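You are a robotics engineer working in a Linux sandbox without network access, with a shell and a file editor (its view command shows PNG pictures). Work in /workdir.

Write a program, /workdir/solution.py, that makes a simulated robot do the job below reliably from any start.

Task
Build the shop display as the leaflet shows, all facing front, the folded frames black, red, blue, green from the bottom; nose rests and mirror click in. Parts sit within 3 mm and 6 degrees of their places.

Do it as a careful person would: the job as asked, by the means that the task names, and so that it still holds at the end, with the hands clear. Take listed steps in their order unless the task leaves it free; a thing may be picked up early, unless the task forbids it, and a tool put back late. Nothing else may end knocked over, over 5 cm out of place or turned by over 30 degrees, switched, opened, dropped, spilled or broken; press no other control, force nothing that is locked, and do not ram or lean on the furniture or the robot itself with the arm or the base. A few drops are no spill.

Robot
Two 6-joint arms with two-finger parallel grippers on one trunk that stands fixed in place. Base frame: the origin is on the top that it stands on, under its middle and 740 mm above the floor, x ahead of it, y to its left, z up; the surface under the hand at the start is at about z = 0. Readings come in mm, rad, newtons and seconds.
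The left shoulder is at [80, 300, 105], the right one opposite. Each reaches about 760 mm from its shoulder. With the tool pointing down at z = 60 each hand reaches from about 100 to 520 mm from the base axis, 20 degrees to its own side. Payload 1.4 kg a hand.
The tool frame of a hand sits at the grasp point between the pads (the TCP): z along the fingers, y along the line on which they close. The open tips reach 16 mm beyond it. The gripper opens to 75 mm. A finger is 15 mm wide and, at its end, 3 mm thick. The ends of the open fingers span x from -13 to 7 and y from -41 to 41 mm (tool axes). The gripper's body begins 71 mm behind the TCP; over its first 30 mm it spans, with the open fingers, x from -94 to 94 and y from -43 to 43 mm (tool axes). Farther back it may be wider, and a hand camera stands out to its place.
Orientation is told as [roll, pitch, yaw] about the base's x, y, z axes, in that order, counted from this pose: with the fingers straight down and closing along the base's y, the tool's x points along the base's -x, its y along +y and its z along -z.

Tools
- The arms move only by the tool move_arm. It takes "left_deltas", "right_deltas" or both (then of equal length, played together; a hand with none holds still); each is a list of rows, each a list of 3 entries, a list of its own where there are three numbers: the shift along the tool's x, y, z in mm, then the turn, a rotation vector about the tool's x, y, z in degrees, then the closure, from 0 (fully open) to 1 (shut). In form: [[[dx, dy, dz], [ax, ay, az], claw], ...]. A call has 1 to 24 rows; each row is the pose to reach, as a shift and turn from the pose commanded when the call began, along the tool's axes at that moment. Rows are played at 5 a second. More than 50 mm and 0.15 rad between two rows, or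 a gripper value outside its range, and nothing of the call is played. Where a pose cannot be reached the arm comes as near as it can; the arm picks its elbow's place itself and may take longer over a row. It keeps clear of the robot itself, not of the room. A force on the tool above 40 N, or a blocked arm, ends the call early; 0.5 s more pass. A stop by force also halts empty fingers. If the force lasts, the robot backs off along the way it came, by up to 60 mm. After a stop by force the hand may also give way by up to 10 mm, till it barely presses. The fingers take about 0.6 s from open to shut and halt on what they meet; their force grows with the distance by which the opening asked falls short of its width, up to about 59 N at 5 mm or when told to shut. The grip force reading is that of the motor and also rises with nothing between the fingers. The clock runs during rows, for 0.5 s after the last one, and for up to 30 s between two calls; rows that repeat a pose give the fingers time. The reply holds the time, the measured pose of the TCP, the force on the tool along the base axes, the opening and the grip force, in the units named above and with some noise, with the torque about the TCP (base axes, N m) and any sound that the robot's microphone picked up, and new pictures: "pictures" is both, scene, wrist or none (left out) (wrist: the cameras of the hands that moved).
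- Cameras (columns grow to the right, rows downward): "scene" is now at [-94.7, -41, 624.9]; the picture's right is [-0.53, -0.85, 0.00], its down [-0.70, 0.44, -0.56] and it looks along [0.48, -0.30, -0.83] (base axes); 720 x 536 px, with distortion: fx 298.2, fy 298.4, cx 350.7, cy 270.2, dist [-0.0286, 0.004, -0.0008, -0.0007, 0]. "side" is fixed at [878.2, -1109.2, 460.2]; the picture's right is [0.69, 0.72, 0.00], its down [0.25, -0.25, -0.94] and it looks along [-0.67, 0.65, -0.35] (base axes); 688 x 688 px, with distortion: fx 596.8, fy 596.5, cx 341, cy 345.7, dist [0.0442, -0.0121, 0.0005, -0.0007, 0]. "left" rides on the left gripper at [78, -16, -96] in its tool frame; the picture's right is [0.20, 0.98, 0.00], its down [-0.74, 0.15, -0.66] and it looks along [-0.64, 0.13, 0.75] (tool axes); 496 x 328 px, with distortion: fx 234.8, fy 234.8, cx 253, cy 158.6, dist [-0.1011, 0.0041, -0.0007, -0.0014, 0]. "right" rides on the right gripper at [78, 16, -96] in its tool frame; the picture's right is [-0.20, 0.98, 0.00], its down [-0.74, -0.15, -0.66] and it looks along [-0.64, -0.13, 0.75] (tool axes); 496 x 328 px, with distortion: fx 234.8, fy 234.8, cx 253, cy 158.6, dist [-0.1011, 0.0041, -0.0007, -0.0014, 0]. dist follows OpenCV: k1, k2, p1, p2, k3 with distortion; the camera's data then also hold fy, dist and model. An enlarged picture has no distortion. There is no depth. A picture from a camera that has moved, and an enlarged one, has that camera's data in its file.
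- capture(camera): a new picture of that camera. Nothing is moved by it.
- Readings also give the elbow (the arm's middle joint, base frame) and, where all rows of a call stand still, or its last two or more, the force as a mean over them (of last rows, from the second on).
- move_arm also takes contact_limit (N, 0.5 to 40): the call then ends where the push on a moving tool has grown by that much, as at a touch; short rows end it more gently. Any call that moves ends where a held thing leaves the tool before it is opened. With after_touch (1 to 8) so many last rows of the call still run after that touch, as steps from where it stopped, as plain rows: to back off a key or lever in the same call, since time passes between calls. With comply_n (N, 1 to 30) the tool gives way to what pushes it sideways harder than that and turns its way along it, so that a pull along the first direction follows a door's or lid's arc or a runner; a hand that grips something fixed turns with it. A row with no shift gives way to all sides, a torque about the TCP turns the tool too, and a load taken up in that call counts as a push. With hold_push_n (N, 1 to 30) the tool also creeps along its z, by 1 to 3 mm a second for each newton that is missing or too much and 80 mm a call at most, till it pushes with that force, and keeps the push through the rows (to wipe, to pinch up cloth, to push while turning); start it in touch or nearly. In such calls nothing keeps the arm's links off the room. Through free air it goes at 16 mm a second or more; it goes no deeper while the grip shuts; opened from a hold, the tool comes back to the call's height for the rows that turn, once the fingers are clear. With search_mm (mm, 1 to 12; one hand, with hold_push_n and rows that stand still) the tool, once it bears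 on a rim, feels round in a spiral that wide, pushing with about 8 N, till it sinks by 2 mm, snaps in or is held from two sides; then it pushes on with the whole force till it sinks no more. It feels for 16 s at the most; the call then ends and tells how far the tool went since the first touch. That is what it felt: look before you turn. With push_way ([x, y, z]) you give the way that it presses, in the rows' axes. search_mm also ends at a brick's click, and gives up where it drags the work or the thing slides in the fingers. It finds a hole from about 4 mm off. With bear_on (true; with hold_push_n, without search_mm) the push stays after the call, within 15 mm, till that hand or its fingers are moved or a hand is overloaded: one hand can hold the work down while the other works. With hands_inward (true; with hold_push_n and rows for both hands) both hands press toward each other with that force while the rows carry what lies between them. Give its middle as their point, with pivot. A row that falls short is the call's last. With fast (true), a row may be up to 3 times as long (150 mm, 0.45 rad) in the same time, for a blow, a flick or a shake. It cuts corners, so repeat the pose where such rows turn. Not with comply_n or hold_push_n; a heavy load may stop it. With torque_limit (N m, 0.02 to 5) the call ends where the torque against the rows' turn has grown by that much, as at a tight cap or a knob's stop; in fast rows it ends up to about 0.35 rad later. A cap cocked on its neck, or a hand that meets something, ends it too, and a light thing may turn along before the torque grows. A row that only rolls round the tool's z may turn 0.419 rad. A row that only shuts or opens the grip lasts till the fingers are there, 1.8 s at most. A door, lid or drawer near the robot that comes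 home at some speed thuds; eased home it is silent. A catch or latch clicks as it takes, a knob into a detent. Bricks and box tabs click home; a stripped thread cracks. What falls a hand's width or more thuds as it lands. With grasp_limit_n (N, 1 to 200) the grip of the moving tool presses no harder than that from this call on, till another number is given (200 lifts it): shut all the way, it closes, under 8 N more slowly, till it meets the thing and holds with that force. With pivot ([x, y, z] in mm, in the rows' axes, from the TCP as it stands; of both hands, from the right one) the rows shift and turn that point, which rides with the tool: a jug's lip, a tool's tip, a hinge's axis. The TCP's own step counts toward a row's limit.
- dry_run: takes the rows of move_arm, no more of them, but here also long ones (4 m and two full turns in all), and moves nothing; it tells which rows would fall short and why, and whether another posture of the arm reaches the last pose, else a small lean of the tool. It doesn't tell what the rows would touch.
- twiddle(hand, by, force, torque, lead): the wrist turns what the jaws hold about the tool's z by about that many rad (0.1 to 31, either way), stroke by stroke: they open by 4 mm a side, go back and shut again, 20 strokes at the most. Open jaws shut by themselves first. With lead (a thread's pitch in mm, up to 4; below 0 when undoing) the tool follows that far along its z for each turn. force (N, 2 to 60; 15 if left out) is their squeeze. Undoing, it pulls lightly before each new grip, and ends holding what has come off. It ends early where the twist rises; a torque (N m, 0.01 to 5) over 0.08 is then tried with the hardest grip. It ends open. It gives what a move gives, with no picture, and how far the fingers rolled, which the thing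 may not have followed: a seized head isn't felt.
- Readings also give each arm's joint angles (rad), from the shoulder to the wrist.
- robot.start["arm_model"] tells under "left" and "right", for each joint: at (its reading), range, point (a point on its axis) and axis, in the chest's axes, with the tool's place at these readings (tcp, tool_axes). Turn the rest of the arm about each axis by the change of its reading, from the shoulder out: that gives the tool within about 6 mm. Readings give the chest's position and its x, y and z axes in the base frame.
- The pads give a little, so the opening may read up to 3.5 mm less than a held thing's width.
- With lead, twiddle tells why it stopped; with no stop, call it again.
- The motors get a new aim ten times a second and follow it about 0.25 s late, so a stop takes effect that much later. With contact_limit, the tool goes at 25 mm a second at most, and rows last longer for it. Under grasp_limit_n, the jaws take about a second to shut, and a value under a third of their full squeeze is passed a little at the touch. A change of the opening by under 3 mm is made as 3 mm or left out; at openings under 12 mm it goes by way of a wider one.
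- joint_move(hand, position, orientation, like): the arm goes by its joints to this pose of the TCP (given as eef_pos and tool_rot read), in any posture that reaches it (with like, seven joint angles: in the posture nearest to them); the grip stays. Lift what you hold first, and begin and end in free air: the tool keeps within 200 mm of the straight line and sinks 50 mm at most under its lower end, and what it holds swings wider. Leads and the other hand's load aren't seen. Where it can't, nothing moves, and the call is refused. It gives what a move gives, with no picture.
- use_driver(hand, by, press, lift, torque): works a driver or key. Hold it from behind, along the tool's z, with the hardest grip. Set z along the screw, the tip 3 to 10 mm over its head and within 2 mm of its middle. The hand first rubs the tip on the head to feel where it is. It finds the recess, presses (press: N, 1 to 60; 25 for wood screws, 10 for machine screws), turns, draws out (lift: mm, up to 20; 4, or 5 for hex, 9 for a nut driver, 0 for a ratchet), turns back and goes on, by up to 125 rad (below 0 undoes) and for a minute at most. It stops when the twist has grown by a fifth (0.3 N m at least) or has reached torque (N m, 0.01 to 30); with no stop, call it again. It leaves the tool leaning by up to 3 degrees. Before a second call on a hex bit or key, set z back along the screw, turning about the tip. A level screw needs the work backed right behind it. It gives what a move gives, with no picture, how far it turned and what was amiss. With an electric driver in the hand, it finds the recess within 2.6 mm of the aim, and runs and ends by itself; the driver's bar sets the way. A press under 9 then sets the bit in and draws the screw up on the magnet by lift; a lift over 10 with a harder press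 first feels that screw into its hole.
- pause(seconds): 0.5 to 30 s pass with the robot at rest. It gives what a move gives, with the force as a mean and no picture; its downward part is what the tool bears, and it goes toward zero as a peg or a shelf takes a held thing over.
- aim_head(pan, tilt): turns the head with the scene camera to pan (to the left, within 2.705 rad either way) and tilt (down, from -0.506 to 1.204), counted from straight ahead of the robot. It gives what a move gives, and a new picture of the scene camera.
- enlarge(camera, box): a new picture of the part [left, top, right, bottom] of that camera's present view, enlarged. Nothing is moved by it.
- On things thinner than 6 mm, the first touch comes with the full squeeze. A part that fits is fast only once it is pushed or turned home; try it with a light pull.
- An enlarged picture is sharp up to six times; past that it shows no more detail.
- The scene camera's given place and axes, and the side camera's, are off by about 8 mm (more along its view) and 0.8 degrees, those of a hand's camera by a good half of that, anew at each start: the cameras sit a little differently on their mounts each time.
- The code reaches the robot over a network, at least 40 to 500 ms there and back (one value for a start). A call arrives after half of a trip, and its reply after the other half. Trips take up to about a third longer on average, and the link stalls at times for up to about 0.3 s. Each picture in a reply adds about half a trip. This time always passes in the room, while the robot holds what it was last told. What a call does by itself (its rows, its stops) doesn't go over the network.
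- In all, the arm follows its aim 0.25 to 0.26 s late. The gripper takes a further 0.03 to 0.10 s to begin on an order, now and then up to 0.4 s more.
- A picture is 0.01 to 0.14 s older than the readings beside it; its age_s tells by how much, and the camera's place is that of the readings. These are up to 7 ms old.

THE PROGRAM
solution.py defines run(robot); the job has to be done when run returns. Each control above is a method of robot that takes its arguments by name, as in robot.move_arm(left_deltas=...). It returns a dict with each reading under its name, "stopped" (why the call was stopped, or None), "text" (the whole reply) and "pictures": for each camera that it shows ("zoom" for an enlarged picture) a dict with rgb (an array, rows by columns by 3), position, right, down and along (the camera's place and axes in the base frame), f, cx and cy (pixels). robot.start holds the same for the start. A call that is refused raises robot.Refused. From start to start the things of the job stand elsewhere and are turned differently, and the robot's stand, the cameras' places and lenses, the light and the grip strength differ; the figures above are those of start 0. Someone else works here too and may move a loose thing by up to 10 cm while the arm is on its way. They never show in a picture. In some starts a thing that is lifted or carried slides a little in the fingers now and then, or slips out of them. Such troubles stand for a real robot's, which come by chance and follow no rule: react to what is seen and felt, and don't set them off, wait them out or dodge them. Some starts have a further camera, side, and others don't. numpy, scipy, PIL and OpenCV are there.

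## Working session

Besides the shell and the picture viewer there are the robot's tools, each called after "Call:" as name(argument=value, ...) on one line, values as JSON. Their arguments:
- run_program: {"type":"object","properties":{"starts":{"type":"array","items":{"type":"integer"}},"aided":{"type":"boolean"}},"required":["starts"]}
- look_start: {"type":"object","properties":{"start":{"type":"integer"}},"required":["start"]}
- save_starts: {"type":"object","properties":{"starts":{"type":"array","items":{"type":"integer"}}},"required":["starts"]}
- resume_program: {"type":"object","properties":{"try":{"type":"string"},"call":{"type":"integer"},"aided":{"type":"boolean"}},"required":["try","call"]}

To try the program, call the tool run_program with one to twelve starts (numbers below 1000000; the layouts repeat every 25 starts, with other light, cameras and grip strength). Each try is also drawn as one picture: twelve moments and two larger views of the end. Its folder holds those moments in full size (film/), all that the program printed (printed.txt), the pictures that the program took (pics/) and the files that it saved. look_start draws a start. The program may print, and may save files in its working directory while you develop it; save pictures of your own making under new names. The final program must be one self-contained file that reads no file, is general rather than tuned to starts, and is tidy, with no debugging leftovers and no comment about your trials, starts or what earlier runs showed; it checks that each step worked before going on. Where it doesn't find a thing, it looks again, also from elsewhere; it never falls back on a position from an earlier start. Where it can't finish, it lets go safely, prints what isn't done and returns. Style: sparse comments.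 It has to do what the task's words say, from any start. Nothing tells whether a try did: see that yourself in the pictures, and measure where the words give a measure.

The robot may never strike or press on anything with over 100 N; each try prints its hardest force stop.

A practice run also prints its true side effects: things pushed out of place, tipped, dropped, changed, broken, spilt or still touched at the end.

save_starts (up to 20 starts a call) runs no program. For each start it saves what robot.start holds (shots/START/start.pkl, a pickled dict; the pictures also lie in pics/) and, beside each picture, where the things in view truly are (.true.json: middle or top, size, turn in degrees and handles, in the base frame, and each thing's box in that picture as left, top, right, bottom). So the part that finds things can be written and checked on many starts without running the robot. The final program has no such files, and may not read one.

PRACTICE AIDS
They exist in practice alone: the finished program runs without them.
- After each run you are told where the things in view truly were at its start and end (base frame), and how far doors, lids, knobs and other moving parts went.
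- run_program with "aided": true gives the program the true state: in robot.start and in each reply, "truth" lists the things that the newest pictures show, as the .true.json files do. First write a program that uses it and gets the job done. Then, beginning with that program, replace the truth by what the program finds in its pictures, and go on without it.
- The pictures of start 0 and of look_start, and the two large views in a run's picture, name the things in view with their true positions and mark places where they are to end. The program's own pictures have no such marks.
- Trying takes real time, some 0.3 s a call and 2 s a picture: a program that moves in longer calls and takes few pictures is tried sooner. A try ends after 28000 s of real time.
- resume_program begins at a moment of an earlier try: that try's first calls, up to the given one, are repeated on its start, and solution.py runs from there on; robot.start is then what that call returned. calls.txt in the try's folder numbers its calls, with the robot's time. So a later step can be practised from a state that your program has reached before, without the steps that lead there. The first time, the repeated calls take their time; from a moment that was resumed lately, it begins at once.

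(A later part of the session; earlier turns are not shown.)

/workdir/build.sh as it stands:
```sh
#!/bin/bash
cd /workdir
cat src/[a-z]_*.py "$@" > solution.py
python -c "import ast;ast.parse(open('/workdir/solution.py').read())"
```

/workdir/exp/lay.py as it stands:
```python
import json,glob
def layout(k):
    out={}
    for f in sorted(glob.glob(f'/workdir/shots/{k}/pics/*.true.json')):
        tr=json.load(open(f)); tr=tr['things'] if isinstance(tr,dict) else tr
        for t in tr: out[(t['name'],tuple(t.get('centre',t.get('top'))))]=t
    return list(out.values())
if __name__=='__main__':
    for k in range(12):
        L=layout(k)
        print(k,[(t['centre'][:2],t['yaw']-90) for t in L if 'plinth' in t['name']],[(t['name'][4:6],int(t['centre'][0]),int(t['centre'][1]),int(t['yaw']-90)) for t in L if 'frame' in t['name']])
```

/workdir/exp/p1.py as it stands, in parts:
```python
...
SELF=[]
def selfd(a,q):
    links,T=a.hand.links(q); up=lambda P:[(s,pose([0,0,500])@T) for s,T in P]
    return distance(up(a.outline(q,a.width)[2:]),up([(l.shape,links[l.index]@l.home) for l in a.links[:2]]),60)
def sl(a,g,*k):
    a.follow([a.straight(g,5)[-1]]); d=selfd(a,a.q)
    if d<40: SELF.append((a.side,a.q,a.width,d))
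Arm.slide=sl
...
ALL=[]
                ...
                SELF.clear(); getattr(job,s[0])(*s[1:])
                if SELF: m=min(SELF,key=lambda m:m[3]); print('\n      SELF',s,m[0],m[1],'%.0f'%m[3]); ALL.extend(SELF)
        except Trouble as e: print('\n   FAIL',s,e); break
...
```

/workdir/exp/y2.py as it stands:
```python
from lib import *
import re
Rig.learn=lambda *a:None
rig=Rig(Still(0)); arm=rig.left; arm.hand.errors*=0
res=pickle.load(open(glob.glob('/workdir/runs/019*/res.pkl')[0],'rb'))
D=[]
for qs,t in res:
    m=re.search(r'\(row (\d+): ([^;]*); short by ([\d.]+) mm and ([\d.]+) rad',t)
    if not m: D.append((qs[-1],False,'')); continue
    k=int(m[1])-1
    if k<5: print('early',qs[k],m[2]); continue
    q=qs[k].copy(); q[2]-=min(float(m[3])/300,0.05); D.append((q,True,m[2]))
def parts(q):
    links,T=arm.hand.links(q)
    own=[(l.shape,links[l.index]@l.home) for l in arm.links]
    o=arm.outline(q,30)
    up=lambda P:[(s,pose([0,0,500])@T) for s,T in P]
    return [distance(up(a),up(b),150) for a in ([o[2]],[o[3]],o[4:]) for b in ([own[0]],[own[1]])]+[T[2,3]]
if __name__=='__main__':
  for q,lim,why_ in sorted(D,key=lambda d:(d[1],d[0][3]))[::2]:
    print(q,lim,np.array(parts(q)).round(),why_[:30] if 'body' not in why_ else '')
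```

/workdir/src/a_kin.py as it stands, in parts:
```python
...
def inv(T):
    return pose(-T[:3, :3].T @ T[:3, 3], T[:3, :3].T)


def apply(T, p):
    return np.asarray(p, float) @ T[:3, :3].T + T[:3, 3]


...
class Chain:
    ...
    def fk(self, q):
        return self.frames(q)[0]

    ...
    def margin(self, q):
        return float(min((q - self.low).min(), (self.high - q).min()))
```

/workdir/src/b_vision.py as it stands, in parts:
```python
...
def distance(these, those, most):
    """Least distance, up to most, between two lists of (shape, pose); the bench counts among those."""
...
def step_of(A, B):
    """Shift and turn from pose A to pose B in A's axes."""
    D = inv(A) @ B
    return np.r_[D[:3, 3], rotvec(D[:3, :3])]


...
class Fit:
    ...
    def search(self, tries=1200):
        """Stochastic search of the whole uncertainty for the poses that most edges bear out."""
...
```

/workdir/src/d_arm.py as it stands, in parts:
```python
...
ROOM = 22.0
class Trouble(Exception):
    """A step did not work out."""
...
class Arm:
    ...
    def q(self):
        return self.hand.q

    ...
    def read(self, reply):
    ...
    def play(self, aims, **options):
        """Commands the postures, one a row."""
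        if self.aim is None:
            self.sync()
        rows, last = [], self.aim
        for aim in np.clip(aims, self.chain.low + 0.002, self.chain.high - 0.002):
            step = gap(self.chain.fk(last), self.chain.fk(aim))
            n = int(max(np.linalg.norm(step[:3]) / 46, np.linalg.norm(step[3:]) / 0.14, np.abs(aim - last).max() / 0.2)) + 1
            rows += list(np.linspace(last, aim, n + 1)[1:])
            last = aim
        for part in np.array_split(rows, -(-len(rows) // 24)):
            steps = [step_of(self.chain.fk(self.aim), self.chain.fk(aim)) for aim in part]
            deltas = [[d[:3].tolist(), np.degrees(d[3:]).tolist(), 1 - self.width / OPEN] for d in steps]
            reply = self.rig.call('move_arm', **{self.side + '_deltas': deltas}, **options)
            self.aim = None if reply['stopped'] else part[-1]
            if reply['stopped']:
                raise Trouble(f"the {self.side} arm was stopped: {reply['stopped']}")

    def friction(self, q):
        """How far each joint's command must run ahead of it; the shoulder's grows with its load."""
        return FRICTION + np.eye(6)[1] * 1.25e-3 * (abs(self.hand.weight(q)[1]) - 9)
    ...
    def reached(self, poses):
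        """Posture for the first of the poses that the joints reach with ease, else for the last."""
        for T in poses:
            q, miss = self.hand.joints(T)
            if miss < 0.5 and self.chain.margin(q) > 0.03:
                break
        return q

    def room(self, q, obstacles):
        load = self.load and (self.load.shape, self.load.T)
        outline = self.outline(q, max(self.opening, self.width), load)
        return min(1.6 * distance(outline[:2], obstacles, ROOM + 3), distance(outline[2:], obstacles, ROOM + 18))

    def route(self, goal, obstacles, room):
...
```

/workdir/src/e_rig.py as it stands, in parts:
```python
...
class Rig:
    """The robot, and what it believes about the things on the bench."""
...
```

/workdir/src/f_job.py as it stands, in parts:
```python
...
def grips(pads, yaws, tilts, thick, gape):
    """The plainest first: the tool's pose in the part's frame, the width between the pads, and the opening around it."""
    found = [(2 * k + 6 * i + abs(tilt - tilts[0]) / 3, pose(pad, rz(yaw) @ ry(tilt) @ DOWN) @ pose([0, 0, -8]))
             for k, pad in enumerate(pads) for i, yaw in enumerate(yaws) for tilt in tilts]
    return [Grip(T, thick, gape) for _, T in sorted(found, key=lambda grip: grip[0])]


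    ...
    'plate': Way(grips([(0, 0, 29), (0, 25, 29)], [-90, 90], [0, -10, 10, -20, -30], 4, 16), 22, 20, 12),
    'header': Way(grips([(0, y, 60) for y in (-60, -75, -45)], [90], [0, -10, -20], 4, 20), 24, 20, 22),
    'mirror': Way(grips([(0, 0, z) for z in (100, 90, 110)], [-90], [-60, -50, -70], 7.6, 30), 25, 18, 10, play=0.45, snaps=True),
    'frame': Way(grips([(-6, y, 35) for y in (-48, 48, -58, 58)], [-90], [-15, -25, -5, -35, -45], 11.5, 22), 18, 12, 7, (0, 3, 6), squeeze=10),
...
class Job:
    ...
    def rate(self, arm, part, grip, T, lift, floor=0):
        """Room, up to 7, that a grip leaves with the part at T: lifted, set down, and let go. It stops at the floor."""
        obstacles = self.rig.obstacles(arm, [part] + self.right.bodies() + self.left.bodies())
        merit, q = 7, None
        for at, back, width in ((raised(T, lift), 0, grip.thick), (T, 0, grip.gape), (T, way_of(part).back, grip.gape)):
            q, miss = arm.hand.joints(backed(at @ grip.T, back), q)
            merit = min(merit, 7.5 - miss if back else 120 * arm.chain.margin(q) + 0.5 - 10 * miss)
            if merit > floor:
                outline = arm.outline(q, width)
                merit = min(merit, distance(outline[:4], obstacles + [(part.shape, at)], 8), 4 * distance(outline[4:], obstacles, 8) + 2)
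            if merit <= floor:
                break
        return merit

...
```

```bash
cd /workdir && python - <<'E'
s=open('src/d_arm.py').read()
s=s.replace('''    def room(self, q, obstacles):
        load = self.load and (self.load.shape, self.load.T)
        outline = self.outline(q, max(self.opening, self.width), load)
        return min(1.6 * distance(outline[:2], obstacles, ROOM + 3), distance(outline[2:], obstacles, ROOM + 18))
''','''    def slack(self, q):
        """How much nearer to its own upper arm the robot would let the hand's camera, body and fingertips come."""
        links = self.chain.links(q)
        T = inv(links[1] @ self.links[1].home) @ links[5] @ self.chain.tool
        p = apply(T, [self.camera.T[:3, 3] + [10, 0, -14], [0, 0, -72], [0, 0, 10]]) - self.chain.point[1]
        p[:, 2] -= np.clip(p[:, 2], 0, 264)
        return (np.linalg.norm(p, axis=1) - [58, 78, 80]).min()

    def room(self, q, obstacles):
        load = self.load and (self.load.shape, self.load.T)
        outline = self.outline(q, max(self.opening, self.width), load)
        return min(1.6 * distance(outline[:2], obstacles, ROOM + 3), distance(outline[2:], obstacles, ROOM + 18), 2 * self.slack(q))
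''')
s=s.replace("if miss < 0.5 and self.chain.margin(q) > 0.03:","if miss < 0.5 and self.chain.margin(q) > 0.03 and self.slack(q) > 8:")
s=s.replace("""            self.aim = None if reply['stopped'] else part[-1]
            if reply['stopped']:
                raise Trouble(f"the {self.side} arm was stopped: {reply['stopped']}")
""","""            self.aim = None if reply['stopped'] else part[-1]
            if reply['stopped']:
                raise Trouble(f"the {self.side} arm was stopped: {reply['stopped']}")
        if min(map(self.slack, rows)) < 2:
            self.aim = None
""")
open('src/d_arm.py','w').write(s)
s=open('src/f_job.py').read()
s=s.replace("merit = min(merit, 7.5 - miss if back else 120 * arm.chain.margin(q) + 0.5 - 10 * miss)","merit = min(merit, 0.5 * arm.slack(q), 7.5 - miss if back else 120 * arm.chain.margin(q) + 0.5 - 10 * miss)")
s=s.replace("grips([(0, y, 60) for y in (-60, -75, -45)], [90], [0, -10, -20], 4, 20)","grips([(0, y, 60) for y in (-60, -45, -30, -15)], [90], [0, -10, -20], 4, 20)")
s=s.replace("for z in (100, 90, 110)], [-90], [-60, -50, -70], 7.6, 30)","for z in (100, 90, 110)], [-90, -110, -130, -145], [-60, -50, -70], 7.6, 30)")
open('src/f_job.py','w').write(s)
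s=open('exp/p1.py').read()
s=s.replace("d=selfd(a,a.q)\n    if d<40","d=a.slack(a.q)\n    if d<14")
open('exp/p1.py','w').write(s)
E
cd exp; python - <<'E'
from y2 import *
print(arm.chain.point, arm.camera.T[:3,3])
print(sorted(round(arm.slack(q)) for q,l,w in D if l and arm.chain.fk(q)[2,3]>20))
E
(timeout 550 python p1.py 9 > ../tmp/p9.txt 2>&1 &) ; timeout 550 python p1.py 0 2; cat ../tmp/p9.txt
```

```text
[[ 60.  300.   64. ]
 [ 80.  299.8 104.9]
 [190.  298.7 344.9]
 [441.9 296.1 357.9]
 [481.2 295.7 283.8]
 [441.5 295.7 248.6]] [ 78.84 -15.04 -98.06]
[-14, -11, -9, -6, -6, -5, -2, -1, -1, 1, 1, 1, 2, 2, 3, 3, 3, 3, 4, 4, 5, 5, 5, 5, 6, 6, 7, 7, 8, 8, 9, 10, 11, 16, 17, 19, 19, 20, 22, 23, 24, 24, 26, 30, 30, 31, 31, 31, 32, 33, 33, 33, 34, 35, 35, 36, 37, 38, 39, 40, 40, 42, 44, 45, 46, 48, 50, 50, 52, 53, 55, 56, 56, 60, 66, 67, 70, 73, 75, 77, 78]
0 [ 316. -324.] 0
| panel 7.0 x283 r(22,0,32)w0t0 | panel 7.0 x283 r(22,0,32)w0t0 | shelf 7.0 x400 r(0,0,10)w90t0 | shelf 7.0 x336 r(0,0,10)w90t0 | shelf 7.0 x274 r(0,0,10)w90t0 | shelf 7.0 x193 r(0,-48,10)w90t10 | rest 7.0 x400 r(0,0,16)w90t-20 | rest 7.0 x270 r(0,0,16)w90t0 | rest 7.0 x205 r(0,0,16)w90t0 | rest 6.2 x335 r(0,0,11)w0t-25 | plate 7.0 x115 r(0,0,29)w-90t0 | black later 7.0 | red later 4.3 RELAY 7.0 x215 y-130 w90 r(-6,48,35)w-90t-15 | blue later 7.0 | green later 4.4 r(0,-30,60)w90t-20 l(0,75,58)w-90t-65 | mirror 7.0 x140 l(0,0,100)w-110t-60 | black 7.0 x279 r(-6,-48,35)w-90t-15 | red 7.0 x215 r(-6,-48,35)w-90t-15 | blue 7.0 x231 r(-6,-48,35)w-90t-15 | green 4.4 x366 r(-6,-58,35)w-90t-45 
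  17s
2 [ 272. -322.] -4
| panel 7.0 x283 r(22,0,32)w0t0 | panel 7.0 x283 r(22,0,32)w0t0 | shelf 7.0 x328 r(0,0,10)w90t-10 | shelf 7.0 x257 r(0,0,10)w90t0 | shelf 2.7 x415 RELAY 7.0 x265 y-55 w0 l(0,0,10)w-90t-10 r(0,0,10)w90t0 | shelf 4.2 x186 r(0,-62,10)w90t10 L6 | rest 7.0 x270 r(0,0,16)w90t0 | rest 7.0 x205 r(0,0,16)w90t0 | rest 0.5 x400 RELAY 7.0 x270 y95 w0 l(0,0,16)w-90t0 r(0,0,16)w90t0 | rest 2.1 x335 r(0,0,11)w0t-25 
      SELF ('rest', 3) right [-0.27 -0.73  2.2   1.23  1.49 -0.18] 12
| plate 7.0 x115 r(0,0,29)w-90t0 | black later 6.3 | red later 0.5 RELAY 7.0 x215 y-130 w90 r(-6,48,35)w-90t-25 | blue later 7.0 | green later 0.5 RELAY 2.1 x215 y-79 w90 r(-6,48,35)w-90t-15 r(0,-45,60)w90t-20 l(0,75,58)w-90t-65 
      SELF ('header',) right [ 1.26 -0.45  2.38  0.86  1.47 -0.29] 14
| mirror 7.0 x140 l(0,0,100)w-110t-60 | black 6.3 x239 r(-6,-58,35)w-90t-35 | red 7.0 x215 r(-6,-48,35)w-90t-15 | blue 7.0 x169 r(-6,-48,35)w-90t-15 | green 2.1 x215 r(-6,-58,35)w-90t-15 L3 
  34s
9 [ 266. -331.] -1
| panel 7.0 x283 r(22,0,32)w0t0 | panel 7.0 x283 r(22,0,32)w0t0 | shelf 7.0 x329 r(0,-62,10)w-90t10 | shelf 7.0 x256 r(0,0,10)w90t-10 | shelf 0.5 x410 RELAY 7.0 x265 y-55 w0 l(0,25,10)w-90t-10 r(0,-25,10)w90t-10 | shelf 6.0 x188 r(0,-62,10)w90t20 L3 | rest 5.8 x270 r(0,0,16)w90t0 | rest 7.0 x205 r(0,0,16)w90t0 | rest 0.5 x400 RELAY 5.8 x270 y95 w0 l(0,0,16)w-90t0 r(0,0,16)w90t0 | rest 2.9 x335 r(0,0,11)w0t-35 
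      SELF ('rest', 3) right [-0.54 -0.88  2.28  1.18  1.28 -0.44] 8
| plate 7.0 x115 r(0,0,29)w-90t0 | black later 0.5 RELAY 6.0 x215 y-130 w90 r(-6,48,35)w-90t-15 | red later 0.5 RELAY 7.0 x215 y-79 w90 r(-6,48,35)w-90t-35 | blue later 7.0 | green later 0.5 RELAY 7.0 x215 y-28 w90 r(-6,48,35)w-90t-15 r(0,-45,60)w90t-20 l(0,75,58)w-90t-65 
      SELF ('header',) right [ 1.26 -0.45  2.38  0.86  1.47 -0.29] 14
| mirror 7.0 x140 l(0,0,100)w-110t-60 | black 6.0 x215 r(-6,-48,35)w-90t-15 L3 | red 7.0 x215 r(-6,-48,35)w-90t-15 | blue 7.0 x189 r(-6,-48,35)w-90t-25 | green 7.0 x215 r(-6,-58,35)w-90t-25 
  43s
```

```bash
cd /workdir && python - <<'E'
s=open('src/d_arm.py').read()
s=s.replace("[0, 0, 10]]) - self.chain.point[1]\n","[0, 0, 10]])\n        p -= np.r_[self.chain.point[0][:2], 0] + [20, 0, 105]\n")
open('src/d_arm.py','w').write(s)
s=open('exp/p1.py').read()
s=s.replace("    if d<14: SELF","    if a.q[2]>1.95: ALL.append((a.side,a.q,a.width,d))\n    if d<14: SELF").replace("; ALL.extend(SELF)","")
open('exp/p1.py','w').write(s)
E
cd exp; (timeout 570 python p1.py 1 3 4 5 6 0,260,-313,6 > ../tmp/pa.txt 2>&1 &) ; timeout 570 python p1.py 7 8 10 11 9 2 0,262,-313,-6 > ../tmp/pb.txt; sleep 5; cat ../tmp/pa.txt ../tmp/pb.txt | sed 's/| panel 7.0 x283 r(22,0,32)w0t0 //g; s/| plate 7.0 x115 r(0,0,29)w-90t0 //; s/| [a-z]* later 7.0 //g' | sed -E 's/\| [a-z]+ 7.0 x[0-9]+ [rl]\([-0-9,]+\)w-?[0-9]+t-?[0-9]+ //g'
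```

```text
1 [ 313. -344.] 0
| rest 6.2 x335 r(0,0,11)w0t-25 | red later 3.8 RELAY 7.0 x215 y-130 w90 r(-6,48,35)w-90t-15 | green later 0.5 RELAY 7.0 x215 y-79 w90 r(-6,48,35)w-90t-25 r(0,-45,60)w90t-20 l(0,75,58)w-90t-65 
      SELF ('header',) right [ 1.26 -0.45  2.38  0.87  1.47 -0.29] 14

  18s
3 [ 308. -345.] -3
| rest 6.2 x335 r(0,0,11)w0t-25 r(0,-30,60)w90t-20 l(0,75,58)w-90t-65 
  18s
4 [ 302. -313.] -3
| shelf 6.8 x277 r(0,-62,10)w90t20 | rest 6.2 x400 r(0,0,11)w0t-25 | rest 6.2 x335 r(0,0,11)w0t-25 | black later 6.9 | red later 0.5 RELAY 7.0 x215 y-130 w90 r(-6,48,35)w-90t-25 | green later 0.5 RELAY 3.2 x215 y-79 w90 r(-6,58,35)w-90t-35 r(0,-45,60)w90t-20 l(0,75,58)w-90t-65 
      SELF ('header',) right [ 1.26 -0.45  2.38  0.87  1.47 -0.29] 14
| black 6.9 x293 r(-6,48,35)w-90t-25 | green 3.2 x215 r(-6,-58,35)w-90t-5 L6 
  21s
5 [ 294. -319.] -5
| shelf 6.0 x187 r(0,-62,10)w90t10 L3 | rest 6.0 x400 r(0,0,11)w0t-35 | rest 6.2 x335 r(0,0,11)w0t-25 | red later 0.5 RELAY 7.0 x215 y-130 w90 r(-6,48,35)w-90t-25 | green later 0.5 RELAY 2.1 x215 y-79 w90 r(-6,48,35)w-90t-25 r(0,-30,60)w90t-20 l(0,75,58)w-90t-65 | green 2.1 x215 r(-6,-58,35)w-90t-15 L3 
  21s
6 [ 305. -325.] 2
| rest 6.2 x335 r(0,0,11)w0t-25 | red later 3.7 RELAY 7.0 x215 y-130 w90 r(-6,48,35)w-90t-25 | green later 6.9 r(0,-45,60)w90t-20 l(0,75,58)w-90t-65 
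      SELF ('header',) right [ 1.26 -0.45  2.38  0.87  1.47 -0.29] 14
| green 6.9 x367 r(-6,-58,35)w-90t-45 
  19s
0 [ 260. -313.] 6
| shelf 4.5 x274 r(0,0,10)w90t-28 [4s]| shelf 0.5 x400 RELAY 5.7 x265 y-55 w0 l(0,0,10)w-90t-10 r(0,-25,10)w90t-20 | shelf 0.5 x336 RELAY 2.9 x265 y-55 w0 l(0,0,10)w-90t0 r(0,0,10)w90t-20 L6 | shelf 2.1 x193 r(0,-62,10)w90t10 [3s]L6 | rest 1.8 x205 r(0,0,16)w90t0 [4s][5s]| rest 0.5 x400 
   FAIL ('rest', 1) no grip reaches the rest

  47s
7 [ 285. -322.] 6
| shelf 0.5 x413 RELAY 7.0 x265 y-55 w0 l(0,25,10)w-90t-10 r(0,0,10)w90t0 | rest 6.0 x400 r(0,0,11)w0t-35 | rest 6.2 x335 r(0,0,11)w0t-25 | red later 0.5 RELAY 7.0 x215 y-130 w90 r(-6,48,35)w-90t-25 | green later 0.5 RELAY 7.0 x215 y-79 w90 r(-6,48,35)w-90t-25 r(0,-30,60)w90t-20 l(0,75,58)w-90t-65 
  33s
8 [ 298. -322.] -2
| rest 6.2 x400 r(0,0,11)w0t-25 | rest 6.2 x335 r(0,0,11)w0t-25 | red later 0.5 RELAY 6.9 x215 y-130 w90 r(-6,48,35)w-90t-15 | green later 0.5 RELAY 6.0 x215 y-79 w90 r(-6,48,35)w-90t-15 r(0,-30,60)w90t-20 l(0,75,58)w-90t-65 | green 6.0 x215 r(-6,-58,35)w-90t-25 
  21s
10 [ 276. -339.] 4
| shelf 5.1 x338 r(0,25,10)w90t10 L3 | shelf 0.5 x417 RELAY 7.0 x265 y-55 w0 l(0,48,10)w-90t-10 r(0,0,10)w90t0 | rest 5.5 x270 r(0,0,16)w90t0 | rest 6.0 x400 r(0,0,11)w0t-35 | rest 6.2 x335 r(0,0,11)w0t-25 | plate 2.1 x115 r(0,0,29)w-90t0 | red later 0.5 RELAY 7.0 x215 y-130 w90 r(-6,48,35)w-90t-15 | blue later 6.7 | green later 0.5 RELAY 7.0 x215 y-79 w90 r(-6,48,35)w-90t-15 r(0,-45,60)w90t-20 l(0,75,58)w-90t-65 
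      SELF ('header',) right [ 1.26 -0.45  2.38  0.87  1.47 -0.29] 12

  39s
11 [ 285. -345.] -1
| shelf 0.5 x432 RELAY 7.0 x235 y-55 w0 l(0,25,10)w-90t-10 r(0,0,10)w90t0 | rest 6.2 x335 r(0,0,11)w0t-25 | red later 4.8 | green later 5.4 r(0,-30,60)w90t-20 l(0,75,58)w-90t-65 | red 4.8 x419 r(-6,48,35)w-90t-45 L3 
  28s
9 [ 266. -331.] -1
| shelf 0.5 x410 RELAY 7.0 x265 y-55 w0 l(0,25,10)w-90t-10 r(0,-25,10)w90t-10 | shelf 6.0 x188 r(0,-62,10)w90t20 L3 | rest 5.8 x270 r(0,0,16)w90t0 | rest 0.5 x400 RELAY 5.8 x270 y95 w0 l(0,0,16)w-90t0 r(0,0,16)w90t0 | rest 2.9 x335 r(0,0,11)w0t-35 
      SELF ('rest', 3) right [-0.54 -0.88  2.28  1.18  1.28 -0.44] 8
| black later 0.5 RELAY 6.0 x215 y-130 w90 r(-6,48,35)w-90t-15 | red later 0.5 RELAY 7.0 x215 y-79 w90 r(-6,48,35)w-90t-35 | green later 0.5 RELAY 7.0 x215 y-28 w90 r(-6,48,35)w-90t-15 r(0,-45,60)w90t-20 l(0,75,58)w-90t-65 
      SELF ('header',) right [ 1.26 -0.45  2.38  0.86  1.47 -0.29] 14
| black 6.0 x215 r(-6,-48,35)w-90t-15 L3 
  43s
2 [ 272. -322.] -4
| shelf 2.7 x415 RELAY 7.0 x265 y-55 w0 l(0,0,10)w-90t-10 r(0,0,10)w90t0 | shelf 4.2 x186 r(0,-62,10)w90t10 L6 | rest 0.5 x400 RELAY 7.0 x270 y95 w0 l(0,0,16)w-90t0 r(0,0,16)w90t0 | rest 2.1 x335 r(0,0,11)w0t-25 
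      SELF ('rest', 3) right [-0.27 -0.73  2.2   1.23  1.49 -0.18] 12
| black later 6.3 | red later 0.5 RELAY 7.0 x215 y-130 w90 r(-6,48,35)w-90t-25 | green later 0.5 RELAY 2.1 x215 y-79 w90 r(-6,48,35)w-90t-15 r(0,-45,60)w90t-20 l(0,75,58)w-90t-65 
      SELF ('header',) right [ 1.26 -0.45  2.38  0.86  1.47 -0.29] 14
| black 6.3 x239 r(-6,-58,35)w-90t-35 | green 2.1 x215 r(-6,-58,35)w-90t-15 L3 
  35s
0 [ 262. -313.] -6
| shelf 6.7 x400 r(0,0,10)w-90t10 | shelf 1.4 x193 RELAY 5.0 x235 y-55 w40 r(0,0,10)w90t0 r(0,-48,10)w-90t-20 L6 | rest 0.5 x400 RELAY 7.0 x205 y95 w0 l(0,0,16)w-90t0 r(0,0,16)w90t0 | rest 0.5 x335 RELAY 7.0 x205 y95 w0 l(0,0,16)w-90t0 r(0,0,16)w90t0 | rest 0.5 x270 
   FAIL ('rest', 3) no grip reaches the rest

  12s
```

```bash
cd /workdir && python - <<'E'
import pickle,numpy as np
A=pickle.load(open('tmp/self_1.pkl','rb'))+pickle.load(open('tmp/self_7.pkl','rb'))
K=[]
for s,q,w,d in sorted(A,key=lambda a:a[3]):
    if q[2]>2.0 and all(s!=k[0] or np.abs(q-k[1]).max()>0.08 for k in K): K.append((s,q,w,d))
print(len(A),len(K)); pickle.dump(K,open('tmp/K.pkl','wb'))
E
cat > exp/y1.py <<'E'

def run(robot):
    import re,pickle
    np.set_printoptions(precision=2,suppress=True)
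    rig=Rig(robot); out=open('out.txt','w')
    for s,q,w,d in pickle.load(open('/workdir/tmp/K.pkl','rb')):
        arm=getattr(rig,s); q0=arm.q
        a=q-[0,0,0.3,0,0,0]
        qs=list(np.linspace(q0,a,7)[1:])+[q+[0,0,e,0,0,0] for e in (-0.2,-0.1,-0.05,0,0.02,0.04,0.06,0.08,0.1,0.12,0.14,0.16,0.18,0.2)]
        steps=[step_of(arm.chain.fk(q0),arm.chain.fk(q)) for q in qs]
        t=robot.dry_run(**{s+'_deltas':[[d_[:3].tolist(),np.degrees(d_[3:]).tolist(),1-w/75] for d_ in steps]})['text']
        m=re.search(r'\(row (\d+): ([^;]*); short by ([\d.]+) mm and ([\d.]+) rad',t)
        if m: print(s,q,w,'slack %.0f'%d,'limit at +%.0f mm'%((qs[int(m[1])-1][2]-q[2])*280-float(m[3])),m[2][-12:],file=out)
        elif d<40: print(s,q,w,'slack %.0f'%d,'free',file=out)
E
./build.sh exp/y1.py
```

```text
776 89
```

Call:
run_program(starts=[0], aided=true)

```text
start 0: the program ran to its end; ended at 21 s after 89 calls; force stops 0; side effects: none; picture: runs/020_start0/film.png
truly, at the start (base frame, mm): display plinth middle [316.0, -324.0, 10.0], turned 90.0 degrees; stepped side panel middle [283.0, -558.0, 91.0], turned 90.0 degrees; stepped side panel middle [283.0, -502.0, 91.0], turned 90.0 degrees; display shelf middle [400.0, -73.0, 6.0], turned 90.0 degrees; new square frame middle [275.0, -717.0, 21.0], turned 95.0 degrees; display shelf middle [336.0, -60.0, 6.0], turned 90.0 degrees; new oval frame middle [434.0, -629.0, 20.0], turned 92.0 degrees; display shelf middle [274.0, -72.0, 6.0], turned 89.0 degrees; new round frame middle [227.0, -694.0, 23.0], turned 79.0 degrees; display shelf middle [193.0, -58.0, 6.0], turned 88.0 degrees; new square frame middle [362.0, -717.0, 21.0], turned 94.0 degrees; header board middle [115.0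, -65.0, 38.0], turned 90.0 degrees; name plate middle [115.0, -685.0, 21.0], turned 90.0 degrees; nose rest middle [205.0, 95.0, 20.0], turned 90.0 degrees; nose rest middle [270.0, 95.0, 20.0], turned 90.0 degrees; nose rest middle [335.0, 95.0, 20.0], turned 90.0 degrees
truly, at the end (base frame, mm): display plinth middle [316.0, -324.0, 10.0], turned 90.0 degrees; stepped side panel middle [283.0, -558.0, 91.0], turned 90.0 degrees; stepped side panel middle [283.0, -502.0, 91.0], turned 90.0 degrees; display shelf middle [400.0, -73.0, 6.0], turned 90.0 degrees; new square frame middle [275.0, -717.0, 21.0], turned 95.0 degrees; display shelf middle [336.0, -60.0, 6.0], turned 90.0 degrees; new oval frame middle [434.0, -629.0, 20.0], turned 92.0 degrees; display shelf middle [274.0, -72.0, 6.0], turned 89.0 degrees; new round frame middle [227.0, -694.0, 23.0], turned 79.0 degrees; display shelf middle [193.0, -58.0, 6.0], turned 88.0 degrees; new square frame middle [362.0, -717.0, 21.0], turned 94.0 degrees; header board middle [115.0, -65.0, 38.0], turned 90.0 degrees; name plate middle [115.0, -685.0, 21.0], turned 90.0 degrees; nose rest middle [205.0, 95.0, 20.0], turned 90.0 degrees; nose rest middle [270.0, 95.0, 20.0], turned 90.0 degrees; nose rest middle [335.0, 95.0, 20.0], turned 90.0 degrees
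```

```bash
cd /workdir && cat runs/020*/out.txt | head -60
```

```text
right [-0.54 -0.88  2.28  1.18  1.28 -0.44] 0 slack 8 limit at +12 mm robot's body
right [-0.27 -0.73  2.2   1.23  1.49 -0.18] 0 slack 12 limit at +29 mm robot's body
right [ 1.26 -0.45  2.38  0.87  1.47 -0.29] 20 slack 12 limit at +12 mm robot's body
right [-0.6  -0.89  2.21  1.27  1.25 -0.5 ] 31 slack 16 limit at +28 mm robot's body
right [ 1.25 -0.49  2.31  0.98  1.46 -0.31] 20 slack 17 limit at +17 mm robot's body
right [-0.19 -0.65  2.17  1.17  1.53 -0.09] 0 slack 21 limit at +36 mm robot's body
right [-0.24 -0.63  2.17  1.16  1.48 -0.19] 0 slack 24 limit at +38 mm robot's body
right [-0.39 -0.63  2.34  0.86  1.31 -0.39] 0 slack 25 limit at +24 mm robot's body
right [-0.29 -0.62  2.34  0.83  1.35 -0.32] 0 slack 27 limit at +28 mm robot's body
right [-0.17 -0.62  2.34  0.79  1.52 -0.07] 0 slack 28 limit at +24 mm robot's body
right [-0.44 -0.63  2.16  1.19  1.39 -0.39] 0 slack 28 limit at +44 mm robot's body
right [-0.42 -0.66  2.29  0.94  1.29 -0.41] 31 slack 28 limit at +30 mm robot's body
right [-0.18 -0.65  2.3   0.87  1.52 -0.07] 31 slack 29 limit at +29 mm robot's body
right [-0.31 -0.65  2.29  0.91  1.33 -0.35] 31 slack 29 limit at +30 mm robot's body
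right [-0.49 -0.65  2.17  1.23  1.34 -0.51] 0 slack 31 limit at +47 mm robot's body
right [ 1.28 -0.4   2.27  0.92  1.47 -0.27] 0 slack 31 limit at +35 mm robot's body
right [-0.29 -0.58  2.15  1.15  1.43 -0.3 ] 0 slack 32 limit at +48 mm robot's body
right [-0.39 -0.64  2.1   1.28  1.37 -0.46] 31 slack 34 free
right [-0.38 -0.57  2.08  1.21  1.43 -0.29] 31 slack 37 free
right [-0.45 -0.69  2.17  1.42  1.87  1.21] 0 slack 40 limit at +36 mm robot's body
right [-0.16 -0.65  2.22  1.44  1.74 -1.66] 0 slack 64 limit at +38 mm robot's body
right [-0.25 -0.7   2.24  1.43  1.7  -1.93] 0 slack 68 limit at +30 mm robot's body
right [-0.05 -0.63  2.27  1.43  1.92 -1.6 ] 0 slack 73 limit at +24 mm robot's body
right [-0.34 -0.52  2.17  1.41  1.73 -1.98] 0 slack 92 limit at +49 mm robot's body
```

```bash
cd /workdir && df -h . | tail -1; du -sh runs; ls runs/016_start0/ckpt*; echo '{"stop": 99, "from": "/workdir/runs/016_start0/ckpt_18_call665.pkl"}' > dev.json; ./build.sh exp/dev.py
```

```text
/dev/vda        252G  2.5G   79G   3% /
940M	runs
runs/016_start0/ckpt_12_call495.pkl
runs/016_start0/ckpt_13_call545.pkl
runs/016_start0/ckpt_14_call545.pkl
runs/016_start0/ckpt_15_call545.pkl
runs/016_start0/ckpt_16_call545.pkl
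runs/016_start0/ckpt_17_call589.pkl
runs/016_start0/ckpt_18_call665.pkl
```

Call:
resume_program(try="016_start0", call=665, aided=true)

```text
start 0: the program ran to its end; ended at 1580 s after 207 calls; force stops 0; side effects: cd mirror is still touched; picture: runs/021_start0/film.png
truly, at the start (base frame, mm): display plinth middle [316.0, -324.0, 10.0], turned 90.0 degrees; stepped side panel middle [283.0, -558.0, 91.0], turned 90.0 degrees; stepped side panel middle [283.0, -502.0, 91.0], turned 90.0 degrees; display shelf middle [400.0, -73.0, 6.0], turned 90.0 degrees; new square frame middle [275.0, -717.0, 21.0], turned 95.0 degrees; display shelf middle [336.0, -60.0, 6.0], turned 90.0 degrees; new oval frame middle [434.0, -629.0, 20.0], turned 92.0 degrees; display shelf middle [274.0, -72.0, 6.0], turned 89.0 degrees; new round frame middle [227.0, -694.0, 23.0], turned 79.0 degrees; display shelf middle [193.0, -58.0, 6.0], turned 88.0 degrees; new square frame middle [362.0, -717.0, 21.0], turned 94.0 degrees; header board middle [115.0, -65.0, 38.0], turned 90.0 degrees; name plate middle [115.0, -685.0, 21.0], turned 90.0 degrees; nose rest middle [205.0, 95.0, 20.0], turned 90.0 degrees; nose rest middle [270.0, 95.0, 20.0], turned 90.0 degrees; nose rest middle [335.0, 95.0, 20.0], turned 90.0 degrees
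truly, at the end (base frame, mm): display plinth middle [316.0, -324.0, 10.0], turned 90.0 degrees; stepped side panel middle [304.0, -422.0, 95.0], turned 90.0 degrees; stepped side panel middle [305.0, -256.0, 95.0], turned 90.0 degrees; display shelf middle [410.0, -340.0, 42.0], turned 90.0 degrees; new square frame middle [275.0, -717.0, 21.0], turned 95.0 degrees; display shelf middle [352.0, -339.0, 72.0], turned 90.0 degrees; new oval frame middle [434.0, -629.0, 20.0], turned 92.0 degrees; display shelf middle [294.0, -339.0, 102.0], turned 90.0 degrees; new round frame middle [227.0, -694.0, 23.0], turned 79.0 degrees; display shelf middle [236.0, -339.0, 132.0], turned 90.0 degrees; new square frame middle [240.0, -132.0, 21.0], turned -179.0 degrees; header board middle [189.0, -339.0, 194.0], turned 90.0 degrees; name plate middle [448.0, -341.0, 25.0], turned 90.0 degrees; nose rest middle [306.0, -339.0, 108.0], turned 89.0 degrees; nose rest middle [364.0, -339.0, 78.0], turned 89.0 degrees; nose rest middle [237.0, -338.0, 138.0], turned 88.0 degrees
failed
```

```bash
cd /workdir && cut -c1-200 runs/021_start0/say.txt
```

```text
665 == 18 mirror
665 plan mirror 7.00 [149.43  94.37  13.57]
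672   look 0.2s strip:88/224 mirror:56/131 header:91/38 green:62/32
683   look 0.4s strip:92/223 mirror:61/151 header:78/39 green:33/28
693 grasp mirror [0.8 -1.1 0.0 | 4.9 -0.6 1.4]
694 closed 6.90
698   look 0.2s strip:82/236 mirror:48/144 header:69/13 green:69/33
698 held [-0.2 0.2 0.9 | 0.8 0.1 1.0]
703   look 1.4s mirror:54/109 rest:89/27 rest:83/11 rest:87/20 plinth:95/110 panel:82/170 panel:96/49 shelf:75/40 shelf:92/94 shelf:92/112 shelf:89/91 header:90/104 plate:78/33 green:53/62
710   look 1.3s mirror:41/75 rest:88/22 plinth:91/138 panel:78/178 panel:64/12 shelf:82/37 shelf:77/69 shelf:91/89 shelf:85/71 header:86/110 green:66/89
713   look 1.3s mirror:52/72 rest:88/22 plinth:91/136 panel:69/179 panel:64/12 shelf:82/37 shelf:77/68 shelf:91/91 shelf:85/71 header:87/109 green:67/89
716 hover 0 [0. 0.] [1.0 -0.8 -0.7 | -0.9 -0.4 0.3] [0.57 0.5  0.86]
719 dipped [-1.96 -0.47 -0.59] [-0.4  2.3  3.1]
725   look 1.3s mirror:52/78 rest:88/22 plinth:93/147 panel:79/179 shelf:75/24 shelf:76/62 shelf:88/96 shelf:85/54 header:90/109 green:45/94
732   look 1.2s mirror:51/82 rest:88/22 plinth:92/153 panel:76/186 shelf:75/20 shelf:77/62 shelf:86/95 shelf:85/55 header:87/107 green:47/94
737 hover 0 [0. 0.] [-0.2 -3.3 -1.5 | -1.2 -1.0 1.5] [0.5  0.45 0.74]
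740 dipped [-2.86 -1.43  0.4 ] [-0.8  1.   1.9]
749   look 1.3s mirror:42/78 rest:88/22 plinth:92/156 panel:66/203 shelf:75/19 shelf:82/56 shelf:89/95 shelf:85/54 header:86/105 green:47/93
752   look 1.3s mirror:41/70 rest:88/22 plinth:90/159 panel:80/199 shelf:75/21 shelf:83/55 shelf:75/96 shelf:85/54 header:87/105 green:47/93
752 lost sight
757   look 1.3s mirror:54/79 rest:88/22 plinth:91/152 panel:81/199 shelf:75/24 shelf:87/56 shelf:90/99 shelf:85/55 header:86/108 green:47/90
766 hover 0 [0. 0.] [1.5 -4.8 -0.0 | -1.7 -0.2 1.7] [0.52 0.5  0.73]
769 dipped [-1.25 -0.12  0.55] [-0.4  1.7  3.3]
780   look 1.3s mirror:53/78 rest:88/22 plinth:91/156 panel:71/199 shelf:82/17 shelf:84/54 shelf:89/95 shelf:85/55 header:86/106 green:48/98
783   look 1.4s mirror:53/77 rest:88/22 plinth:92/155 panel:75/194 shelf:75/20 shelf:80/54 shelf:90/100 shelf:85/55 header:87/106 green:49/96
792 hover 0 [0. 0.] [1.5 -3.0 0.1 | -1.8 -0.4 1.4] [0.51 0.46 0.69]
795 dipped [-1.14 -3.05  1.98] [-0.3  2.   1.6]
801   look 1.3s mirror:55/85 rest:88/22 plinth:92/143 panel:80/199 shelf:75/25 shelf:89/62 shelf:93/103 shelf:85/62 header:86/108 green:52/94
808 hover 0 [0. 0.] [2.3 -0.8 -1.2 | -0.6 -1.0 0.0] [0.48 0.43 0.65]
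811 dipped [-3.09 -2.28  1.74] [-2.1  2.9  2.3]
817   look 1.3s mirror:45/86 rest:88/22 plinth:94/144 panel:74/226 shelf:53/28 shelf:81/65 shelf:93/106 shelf:85/61 header:92/110 green:42/92
821   look 1.2s mirror:50/86 rest:88/22 plinth:89/141 panel:85/203 shelf:75/29 shelf:85/66 shelf:93/102 shelf:85/62 header:86/108 green:46/90
823 hover 0 [0. 0.] [0.2 -1.6 -2.4 | -0.4 -1.4 0.9] [0.41 0.38 0.59]
826 dipped [-2.93 -3.12  2.05] [-0.7  2.6  1.8]
831   look 1.3s mirror:49/83 rest:88/22 plinth:92/153 panel:86/214 shelf:75/19 shelf:88/58 shelf:91/101 shelf:84/61 header:87/106 green:43/96
836 hover 0 [0. 0.] [1.5 -1.6 -2.0 | -0.6 -1.2 0.9] [0.44 0.42 0.61]
839 dipped [-0.86 -1.85  1.14] [-0.6  2.7  2.5]
849   look 1.2s mirror:48/82 rest:88/22 plinth:88/144 panel:81/212 shelf:75/26 shelf:85/65 shelf:92/100 shelf:84/59 header:90/109 green:46/91
853 hover 0 [0. 0.] [-0.1 -1.4 -1.6 | -0.6 -1.0 0.5] [0.44 0.41 0.6 ]
856 dipped [-1.93 -3.33  1.95] [-0.1  1.9  1.7]
862   look 1.3s mirror:43/82 rest:88/22 plinth:89/149 panel:84/208 shelf:53/20 shelf:92/60 shelf:91/100 shelf:84/61 header:90/110 green:42/96
865   look 1.2s mirror:53/83 rest:88/22 plinth:92/147 panel:81/213 shelf:53/22 shelf:93/61 shelf:91/104 shelf:84/62 header:86/108 green:43/94
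868 hover 0 [0. 0.] [-0.3 -2.3 -1.9 | -1.0 -1.1 1.1] [0.51 0.47 0.84]
871 dipped [-2.32 -2.97  2.35] [-0.9  1.8  2.8]
872 Traceback (most recent call last):
  File "solution.py", line 1912, in run
    getattr(job, step[0])(*step[1:])
    ~~~~~~~~~~~~~~~~~~~~~^^^^^^^^^^^
  File "solution.py", line 1802, in mirror
    self.fit(self.left, self.loose('mirror'), self.seat(SEATS['mirror']))
    ~~~~~~~~^^^^^^^^^^^^^^^^^^^^^^^^^^^^^^^^^^^^^^^^^^^^^^^^^^^^^^^^^^^^^
  File "solution.py", line 1729, in fit
    self.place(arm, part, seat)
    ~~~~~~~~~~^^^^^^^^^^^^^^^^^
  File "solution.py", line 1692, in place
    self.insert(arm, part, seat)
    ~~~~~~~~~~~^^^^^^^^^^^^^^^^^
  File "solution.py", line 1676, in insert
    raise Trouble(f'the {part.name} does not go in')
<run_path>.Trouble: the mirror does not go in
```

```bash
cd /workdir/exp && cat > aims.py <<'E'
from util import *
import sys
L=load(glob.glob(f'/workdir/runs/{sys.argv[1]}*/log.pkl')[0])
a,b=int(sys.argv[2]),int(sys.argv[3])
np.set_printoptions(precision=0,suppress=True)
last=None
for e in L:
    if 'right_eef_pos' in e['r']: last=e['r']
    if a<=e['n']<=b and e['name']=='aims':
        k=e['kw']; g=k['goal']
        print(e['n'],k['by'][:6],'q',k['q']*1e3,'aim-q',(k['aims'][-1]-k['sag']-k['q'])*1e3,'sag',k['sag']*1e3,'F',np.array(last[k['side']+'_wrist_force']),*(('miss',(g-k['q'])*1e3) if k['by']=='trim' else ()))
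E
python aims.py 021 666 740 | sed 's/\. / /g; s/\.\]/]/g; s/  */ /g'; python - <<'E'
import cv2,numpy as np
ims=[cv2.imread(f'/workdir/runs/021_start0/look_{n:04d}.jpg') for n in (683,698,713)]
w=max(i.shape[1] for i in ims)
cv2.imwrite('/workdir/tmp/m.png',np.vstack([cv2.copyMakeBorder(i,0,0,0,w-i.shape[1],0) for i in ims]))
E
```

```text
668 follow q [ 187 -859 2623 974 400 -1103] aim-q [ 41 -82 66 -86 -7 135] sag [ 0 -2 -7 1 -3 2] F [-0 1 0]
669 settle q [ 164 -785 2577 1020 398 -1187] aim-q [ 23 -73 46 -46 2 84] sag [ 0 -2 -7 1 -3 2] F [-1 -1 -0]
673 slide q [ 291 -930 2717 752 421 -855] aim-q [ 36 -53 36 -39 37 66] sag [ 14 -46 21 -27 -2 52] F [-0 1 2]
674 trim q [ 291 -866 2712 774 414 -925] aim-q [ 31 -39 5 -21 7 52] sag [ 14 -46 21 -27 -2 52] F [-3 -2 -2] miss [ 23 -48 5 -21 7 63]
675 trim q [ 269 -834 2704 812 375 -965] aim-q [ 22 -41 9 -38 -4 66] sag [ 14 -46 21 -27 -2 52] F [-2 -1 -1] miss [ 22 -46 9 -38 7 55]
676 trim q [ 278 -831 2695 833 374 -1023] aim-q [ 26 -33 9 -52 1 58] sag [ 14 -46 21 -27 -2 52] F [-1 0 -2] miss [ 14 -34 9 -38 1 58]
677 trim q [ 257 -785 2681 869 349 -1065] aim-q [ 21 -46 14 -72 -4 87] sag [ 14 -46 21 -27 -2 52] F [-1 0 -1] miss [ 21 -46 14 -54 4 72]
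678 trim q [ 261 -768 2664 908 349 -1148] aim-q [ 35 -43 17 -83 0 83] sag [ 14 -46 21 -27 -2 52] F [-1 0 -2] miss [ 19 -40 17 -61 0 83]
679 trim q [ 271 -728 2651 901 349 -1114] aim-q [ 30 -40 13 -67 0 82] sag [ 14 -46 21 -27 -2 52] F [-2 2 -1] miss [ 10 -40 13 -41 0 63]
680 trim q [ 279 -728 2640 928 349 -1185] aim-q [ 27 -33 11 -66 0 71] sag [ 14 -46 21 -27 -2 52] F [-1 -0 -1] miss [ 3 -27 11 -36 0 71]
684 slide q [ 497 -969 2806 424 545 -546] aim-q [ 50 -34 30 -21 63 34] sag [ 14 -46 21 -27 -2 52] F [2 2 2]
685 trim q [ 508 -946 2804 457 560 -570] aim-q [ 48 -23 2 0 55 25] sag [ 14 -46 21 -27 -2 52] F [ 1 1 -2] miss [ 23 -23 2 -14 44 25]
686 trim q [ 482 -941 2803 436 539 -592] aim-q [ 26 -12 1 -27 21 11] sag [ 14 -46 21 -27 -2 52] F [-3 -1 -2] miss [26 -1 1 7 21 18]
687 trim q [ 497 -923 2799 457 524 -613] aim-q [ 40 -18 4 0 48 21] sag [ 14 -46 21 -27 -2 52] F [-0 -0 -1] miss [ 11 -18 4 -10 33 21]
688 trim q [ 466 -899 2798 445 510 -611] aim-q [ 31 -25 1 -28 46 39] sag [ 14 -46 21 -27 -2 52] F [-1 -0 -0] miss [ 31 -25 1 3 27 16]
689 trim q [ 476 -898 2794 466 484 -646] aim-q [ 38 -20 4 -10 26 35] sag [ 14 -46 21 -27 -2 52] F [ 1 0 -3] miss [ 5 -9 4 -16 26 35]
690 trim q [ 442 -873 2791 469 468 -647] aim-q [ 34 -25 3 -44 55 48] sag [ 14 -46 21 -27 -2 52] F [-2 0 -1] miss [ 34 -25 3 -14 32 21]
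691 trim q [ 478 -897 2790 483 490 -675] aim-q [ 42 -27 1 -13 50 28] sag [ 14 -46 21 -27 -2 52] F [-0 -0 -2] miss [ 6 -12 1 -13 23 28]
692 trim q [ 450 -876 2789 466 487 -649] aim-q [ 28 -21 1 -36 46 39] sag [ 14 -46 21 -27 -2 52] F [ 0 0 -2] miss [ 28 -21 1 -1 15 8]
693 trim q [ 476 -883 2787 478 485 -675] aim-q [ 40 -28 2 -12 50 26] sag [ 14 -46 21 -27 -2 52] F [-1 -0 -2] miss [ 2 -9 2 -12 15 26]
694 grip q [ 456 -869 2784 480 473 -691] aim-q [ 20 -14 3 -2 12 15] sag [ 14 -46 21 -27 -2 52] F [-2 -1 0]
695 slide q [ 436 -866 2702 570 449 -707] aim-q [ 20 -16 -6 -13 24 16] sag [ 14 -46 21 -27 -2 52] F [-1 -1 -4]
699 follow q [1089 328 1843 -195 1045 -140] aim-q [ 3 34 -2 -12 25 -38] sag [ 14 -46 21 -27 -2 52] F [ 1 1 -1]
700 settle q [1088 299 1845 -192 1026 -99] aim-q [ 1 30 -2 -3 18 -41] sag [ 14 -46 21 -27 -2 52] F [0 0 0]
704 slide q [1096 362 1868 -255 1058 -168] aim-q [ 7 39 8 -16 20 -26] sag [ 15 -28 19 -29 9 27] F [0 1 1]
705 trim q [1093 368 1867 -262 1066 -162] aim-q [ 2 31 1 5 24 -6] sag [ 15 -28 19 -29 9 27] F [ 0 -0 0] miss [ 2 12 1 -9 13 -6]
706 trim q [1092 366 1868 -274 1065 -168] aim-q [ 1 38 -1 14 1 -21] sag [ 15 -28 19 -29 9 27] F [-1 0 1] miss [ 1 15 -1 4 1 -10]
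707 trim q [1091 372 1868 -272 1065 -166] aim-q [ 1 37 0 12 1 -24] sag [ 15 -28 19 -29 9 27] F [0 1 1] miss [ 1 9 0 -0 1 -9]
714 trim q [1094 380 1869 -272 1049 -187] aim-q [ -2 35 -1 0 -7 -23] sag [ 15 -28 19 -29 9 27] F [-0 1 1] miss [-2 4 -1 0 4 -5]
715 trim q [1093 372 1870 -272 1049 -204] aim-q [ 1 43 -1 14 0 -22] sag [ 15 -28 19 -29 9 27] F [ 0 -1 1] miss [ 1 10 -1 2 0 -2]
716 trim q [1090 384 1869 -272 1045 -201] aim-q [ 2 35 1 0 3 -3] sag [ 15 -28 19 -29 9 27] F [0 0 1] miss [ 2 -2 1 0 3 -3]
717 dip q [1091 389 1869 -272 1046 -192] aim-q [-0 42 -0 0 -0 -9] sag [ 15 -28 19 -29 9 27] F [-0 0 0]
718 dip q [1091 391 1869 -274 1046 -190] aim-q [-0 45 0 2 -0 -2] sag [ 15 -28 19 -29 9 27] F [0 2 2]
719 dip q [1092 391 1870 -275 1047 -187] aim-q [-1 50 -0 2 -1 -3] sag [ 15 -28 19 -29 9 27] F [-0 2 3]
720 dip q [1090 371 1871 -279 1044 -180] aim-q [ 2 -7 -2 3 3 -7] sag [ 15 -28 19 -29 9 27] F [ 1 -3 -1]
721 trim q [1091 379 1871 -276 1044 -195] aim-q [ -2 40 0 12 0 -25] sag [ 15 -28 19 -29 9 27] F [-0 1 1] miss [-2 4 0 -1 0 -4]
722 trim q [1090 380 1871 -274 1042 -202] aim-q [ 1 39 0 13 2 -26] sag [ 15 -28 19 -29 9 27] F [ 0 1 -0] miss [ 1 2 0 0 2 -3]
726 trim q [1091 386 1871 -276 1031 -208] aim-q [ -1 35 -0 2 -6 -25] sag [ 15 -28 19 -29 9 27] F [-1 -0 1] miss [-1 -4 -0 2 4 -1]
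727 trim q [1091 382 1872 -271 1031 -216] aim-q [ 0 37 -1 10 -0 -27] sag [ 15 -28 19 -29 9 27] F [-0 0 0] miss [ 0 0 -1 -2 -0 -2]
728 trim q [1091 380 1873 -272 1031 -216] aim-q [ 0 2 -1 10 1 -27] sag [ 15 -28 19 -29 9 27] F [ 1 -1 -0] miss [ 0 2 -1 -2 1 -2]
729 trim q [1092 379 1873 -272 1031 -218] aim-q [ -1 40 0 8 -1 -26] sag [ 15 -28 19 -29 9 27] F [-1 0 1] miss [-1 3 0 -3 -1 -0]
733 trim q [1090 384 1873 -278 1026 -213] aim-q [ 1 35 -0 13 5 -5] sag [ 15 -28 19 -29 9 27] F [0 1 1] miss [ 1 -3 -0 3 5 -5]
734 trim q [1090 376 1874 -279 1026 -216] aim-q [ -0 42 -1 13 0 -28] sag [ 15 -28 19 -29 9 27] F [-1 0 -0] miss [-0 6 -1 2 0 -2]
735 trim q [1091 382 1874 -279 1026 -220] aim-q [ -0 38 -0 13 -0 -27] sag [ 15 -28 19 -29 9 27] F [ 0 -1 1] miss [-0 -1 -0 2 -0 0]
736 trim q [1090 382 1874 -278 1022 -218] aim-q [ 1 38 -0 13 4 -2] sag [ 15 -28 19 -29 9 27] F [-1 1 1] miss [ 1 -0 -0 1 4 -2]
737 trim q [1090 380 1876 -281 1021 -223] aim-q [ 0 2 -2 3 2 -26] sag [ 15 -28 19 -29 9 27] F [ 1 -2 0] miss [ 0 2 -2 3 2 0]
738 dip q [1089 386 1876 -281 1019 -220] aim-q [ 1 46 -0 -0 2 -3] sag [ 15 -28 19 -29 9 27] F [ 0 -0 1]
739 dip q [1089 388 1876 -283 1018 -211] aim-q [-0 49 0 3 1 -8] sag [ 15 -28 19 -29 9 27] F [-1 2 3]
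740 dip q [1091 390 1876 -288 1019 -206] aim-q [-2 53 -0 4 -1 -5] sag [ 15 -28 19 -29 9 27] F [-1 1 2]
```

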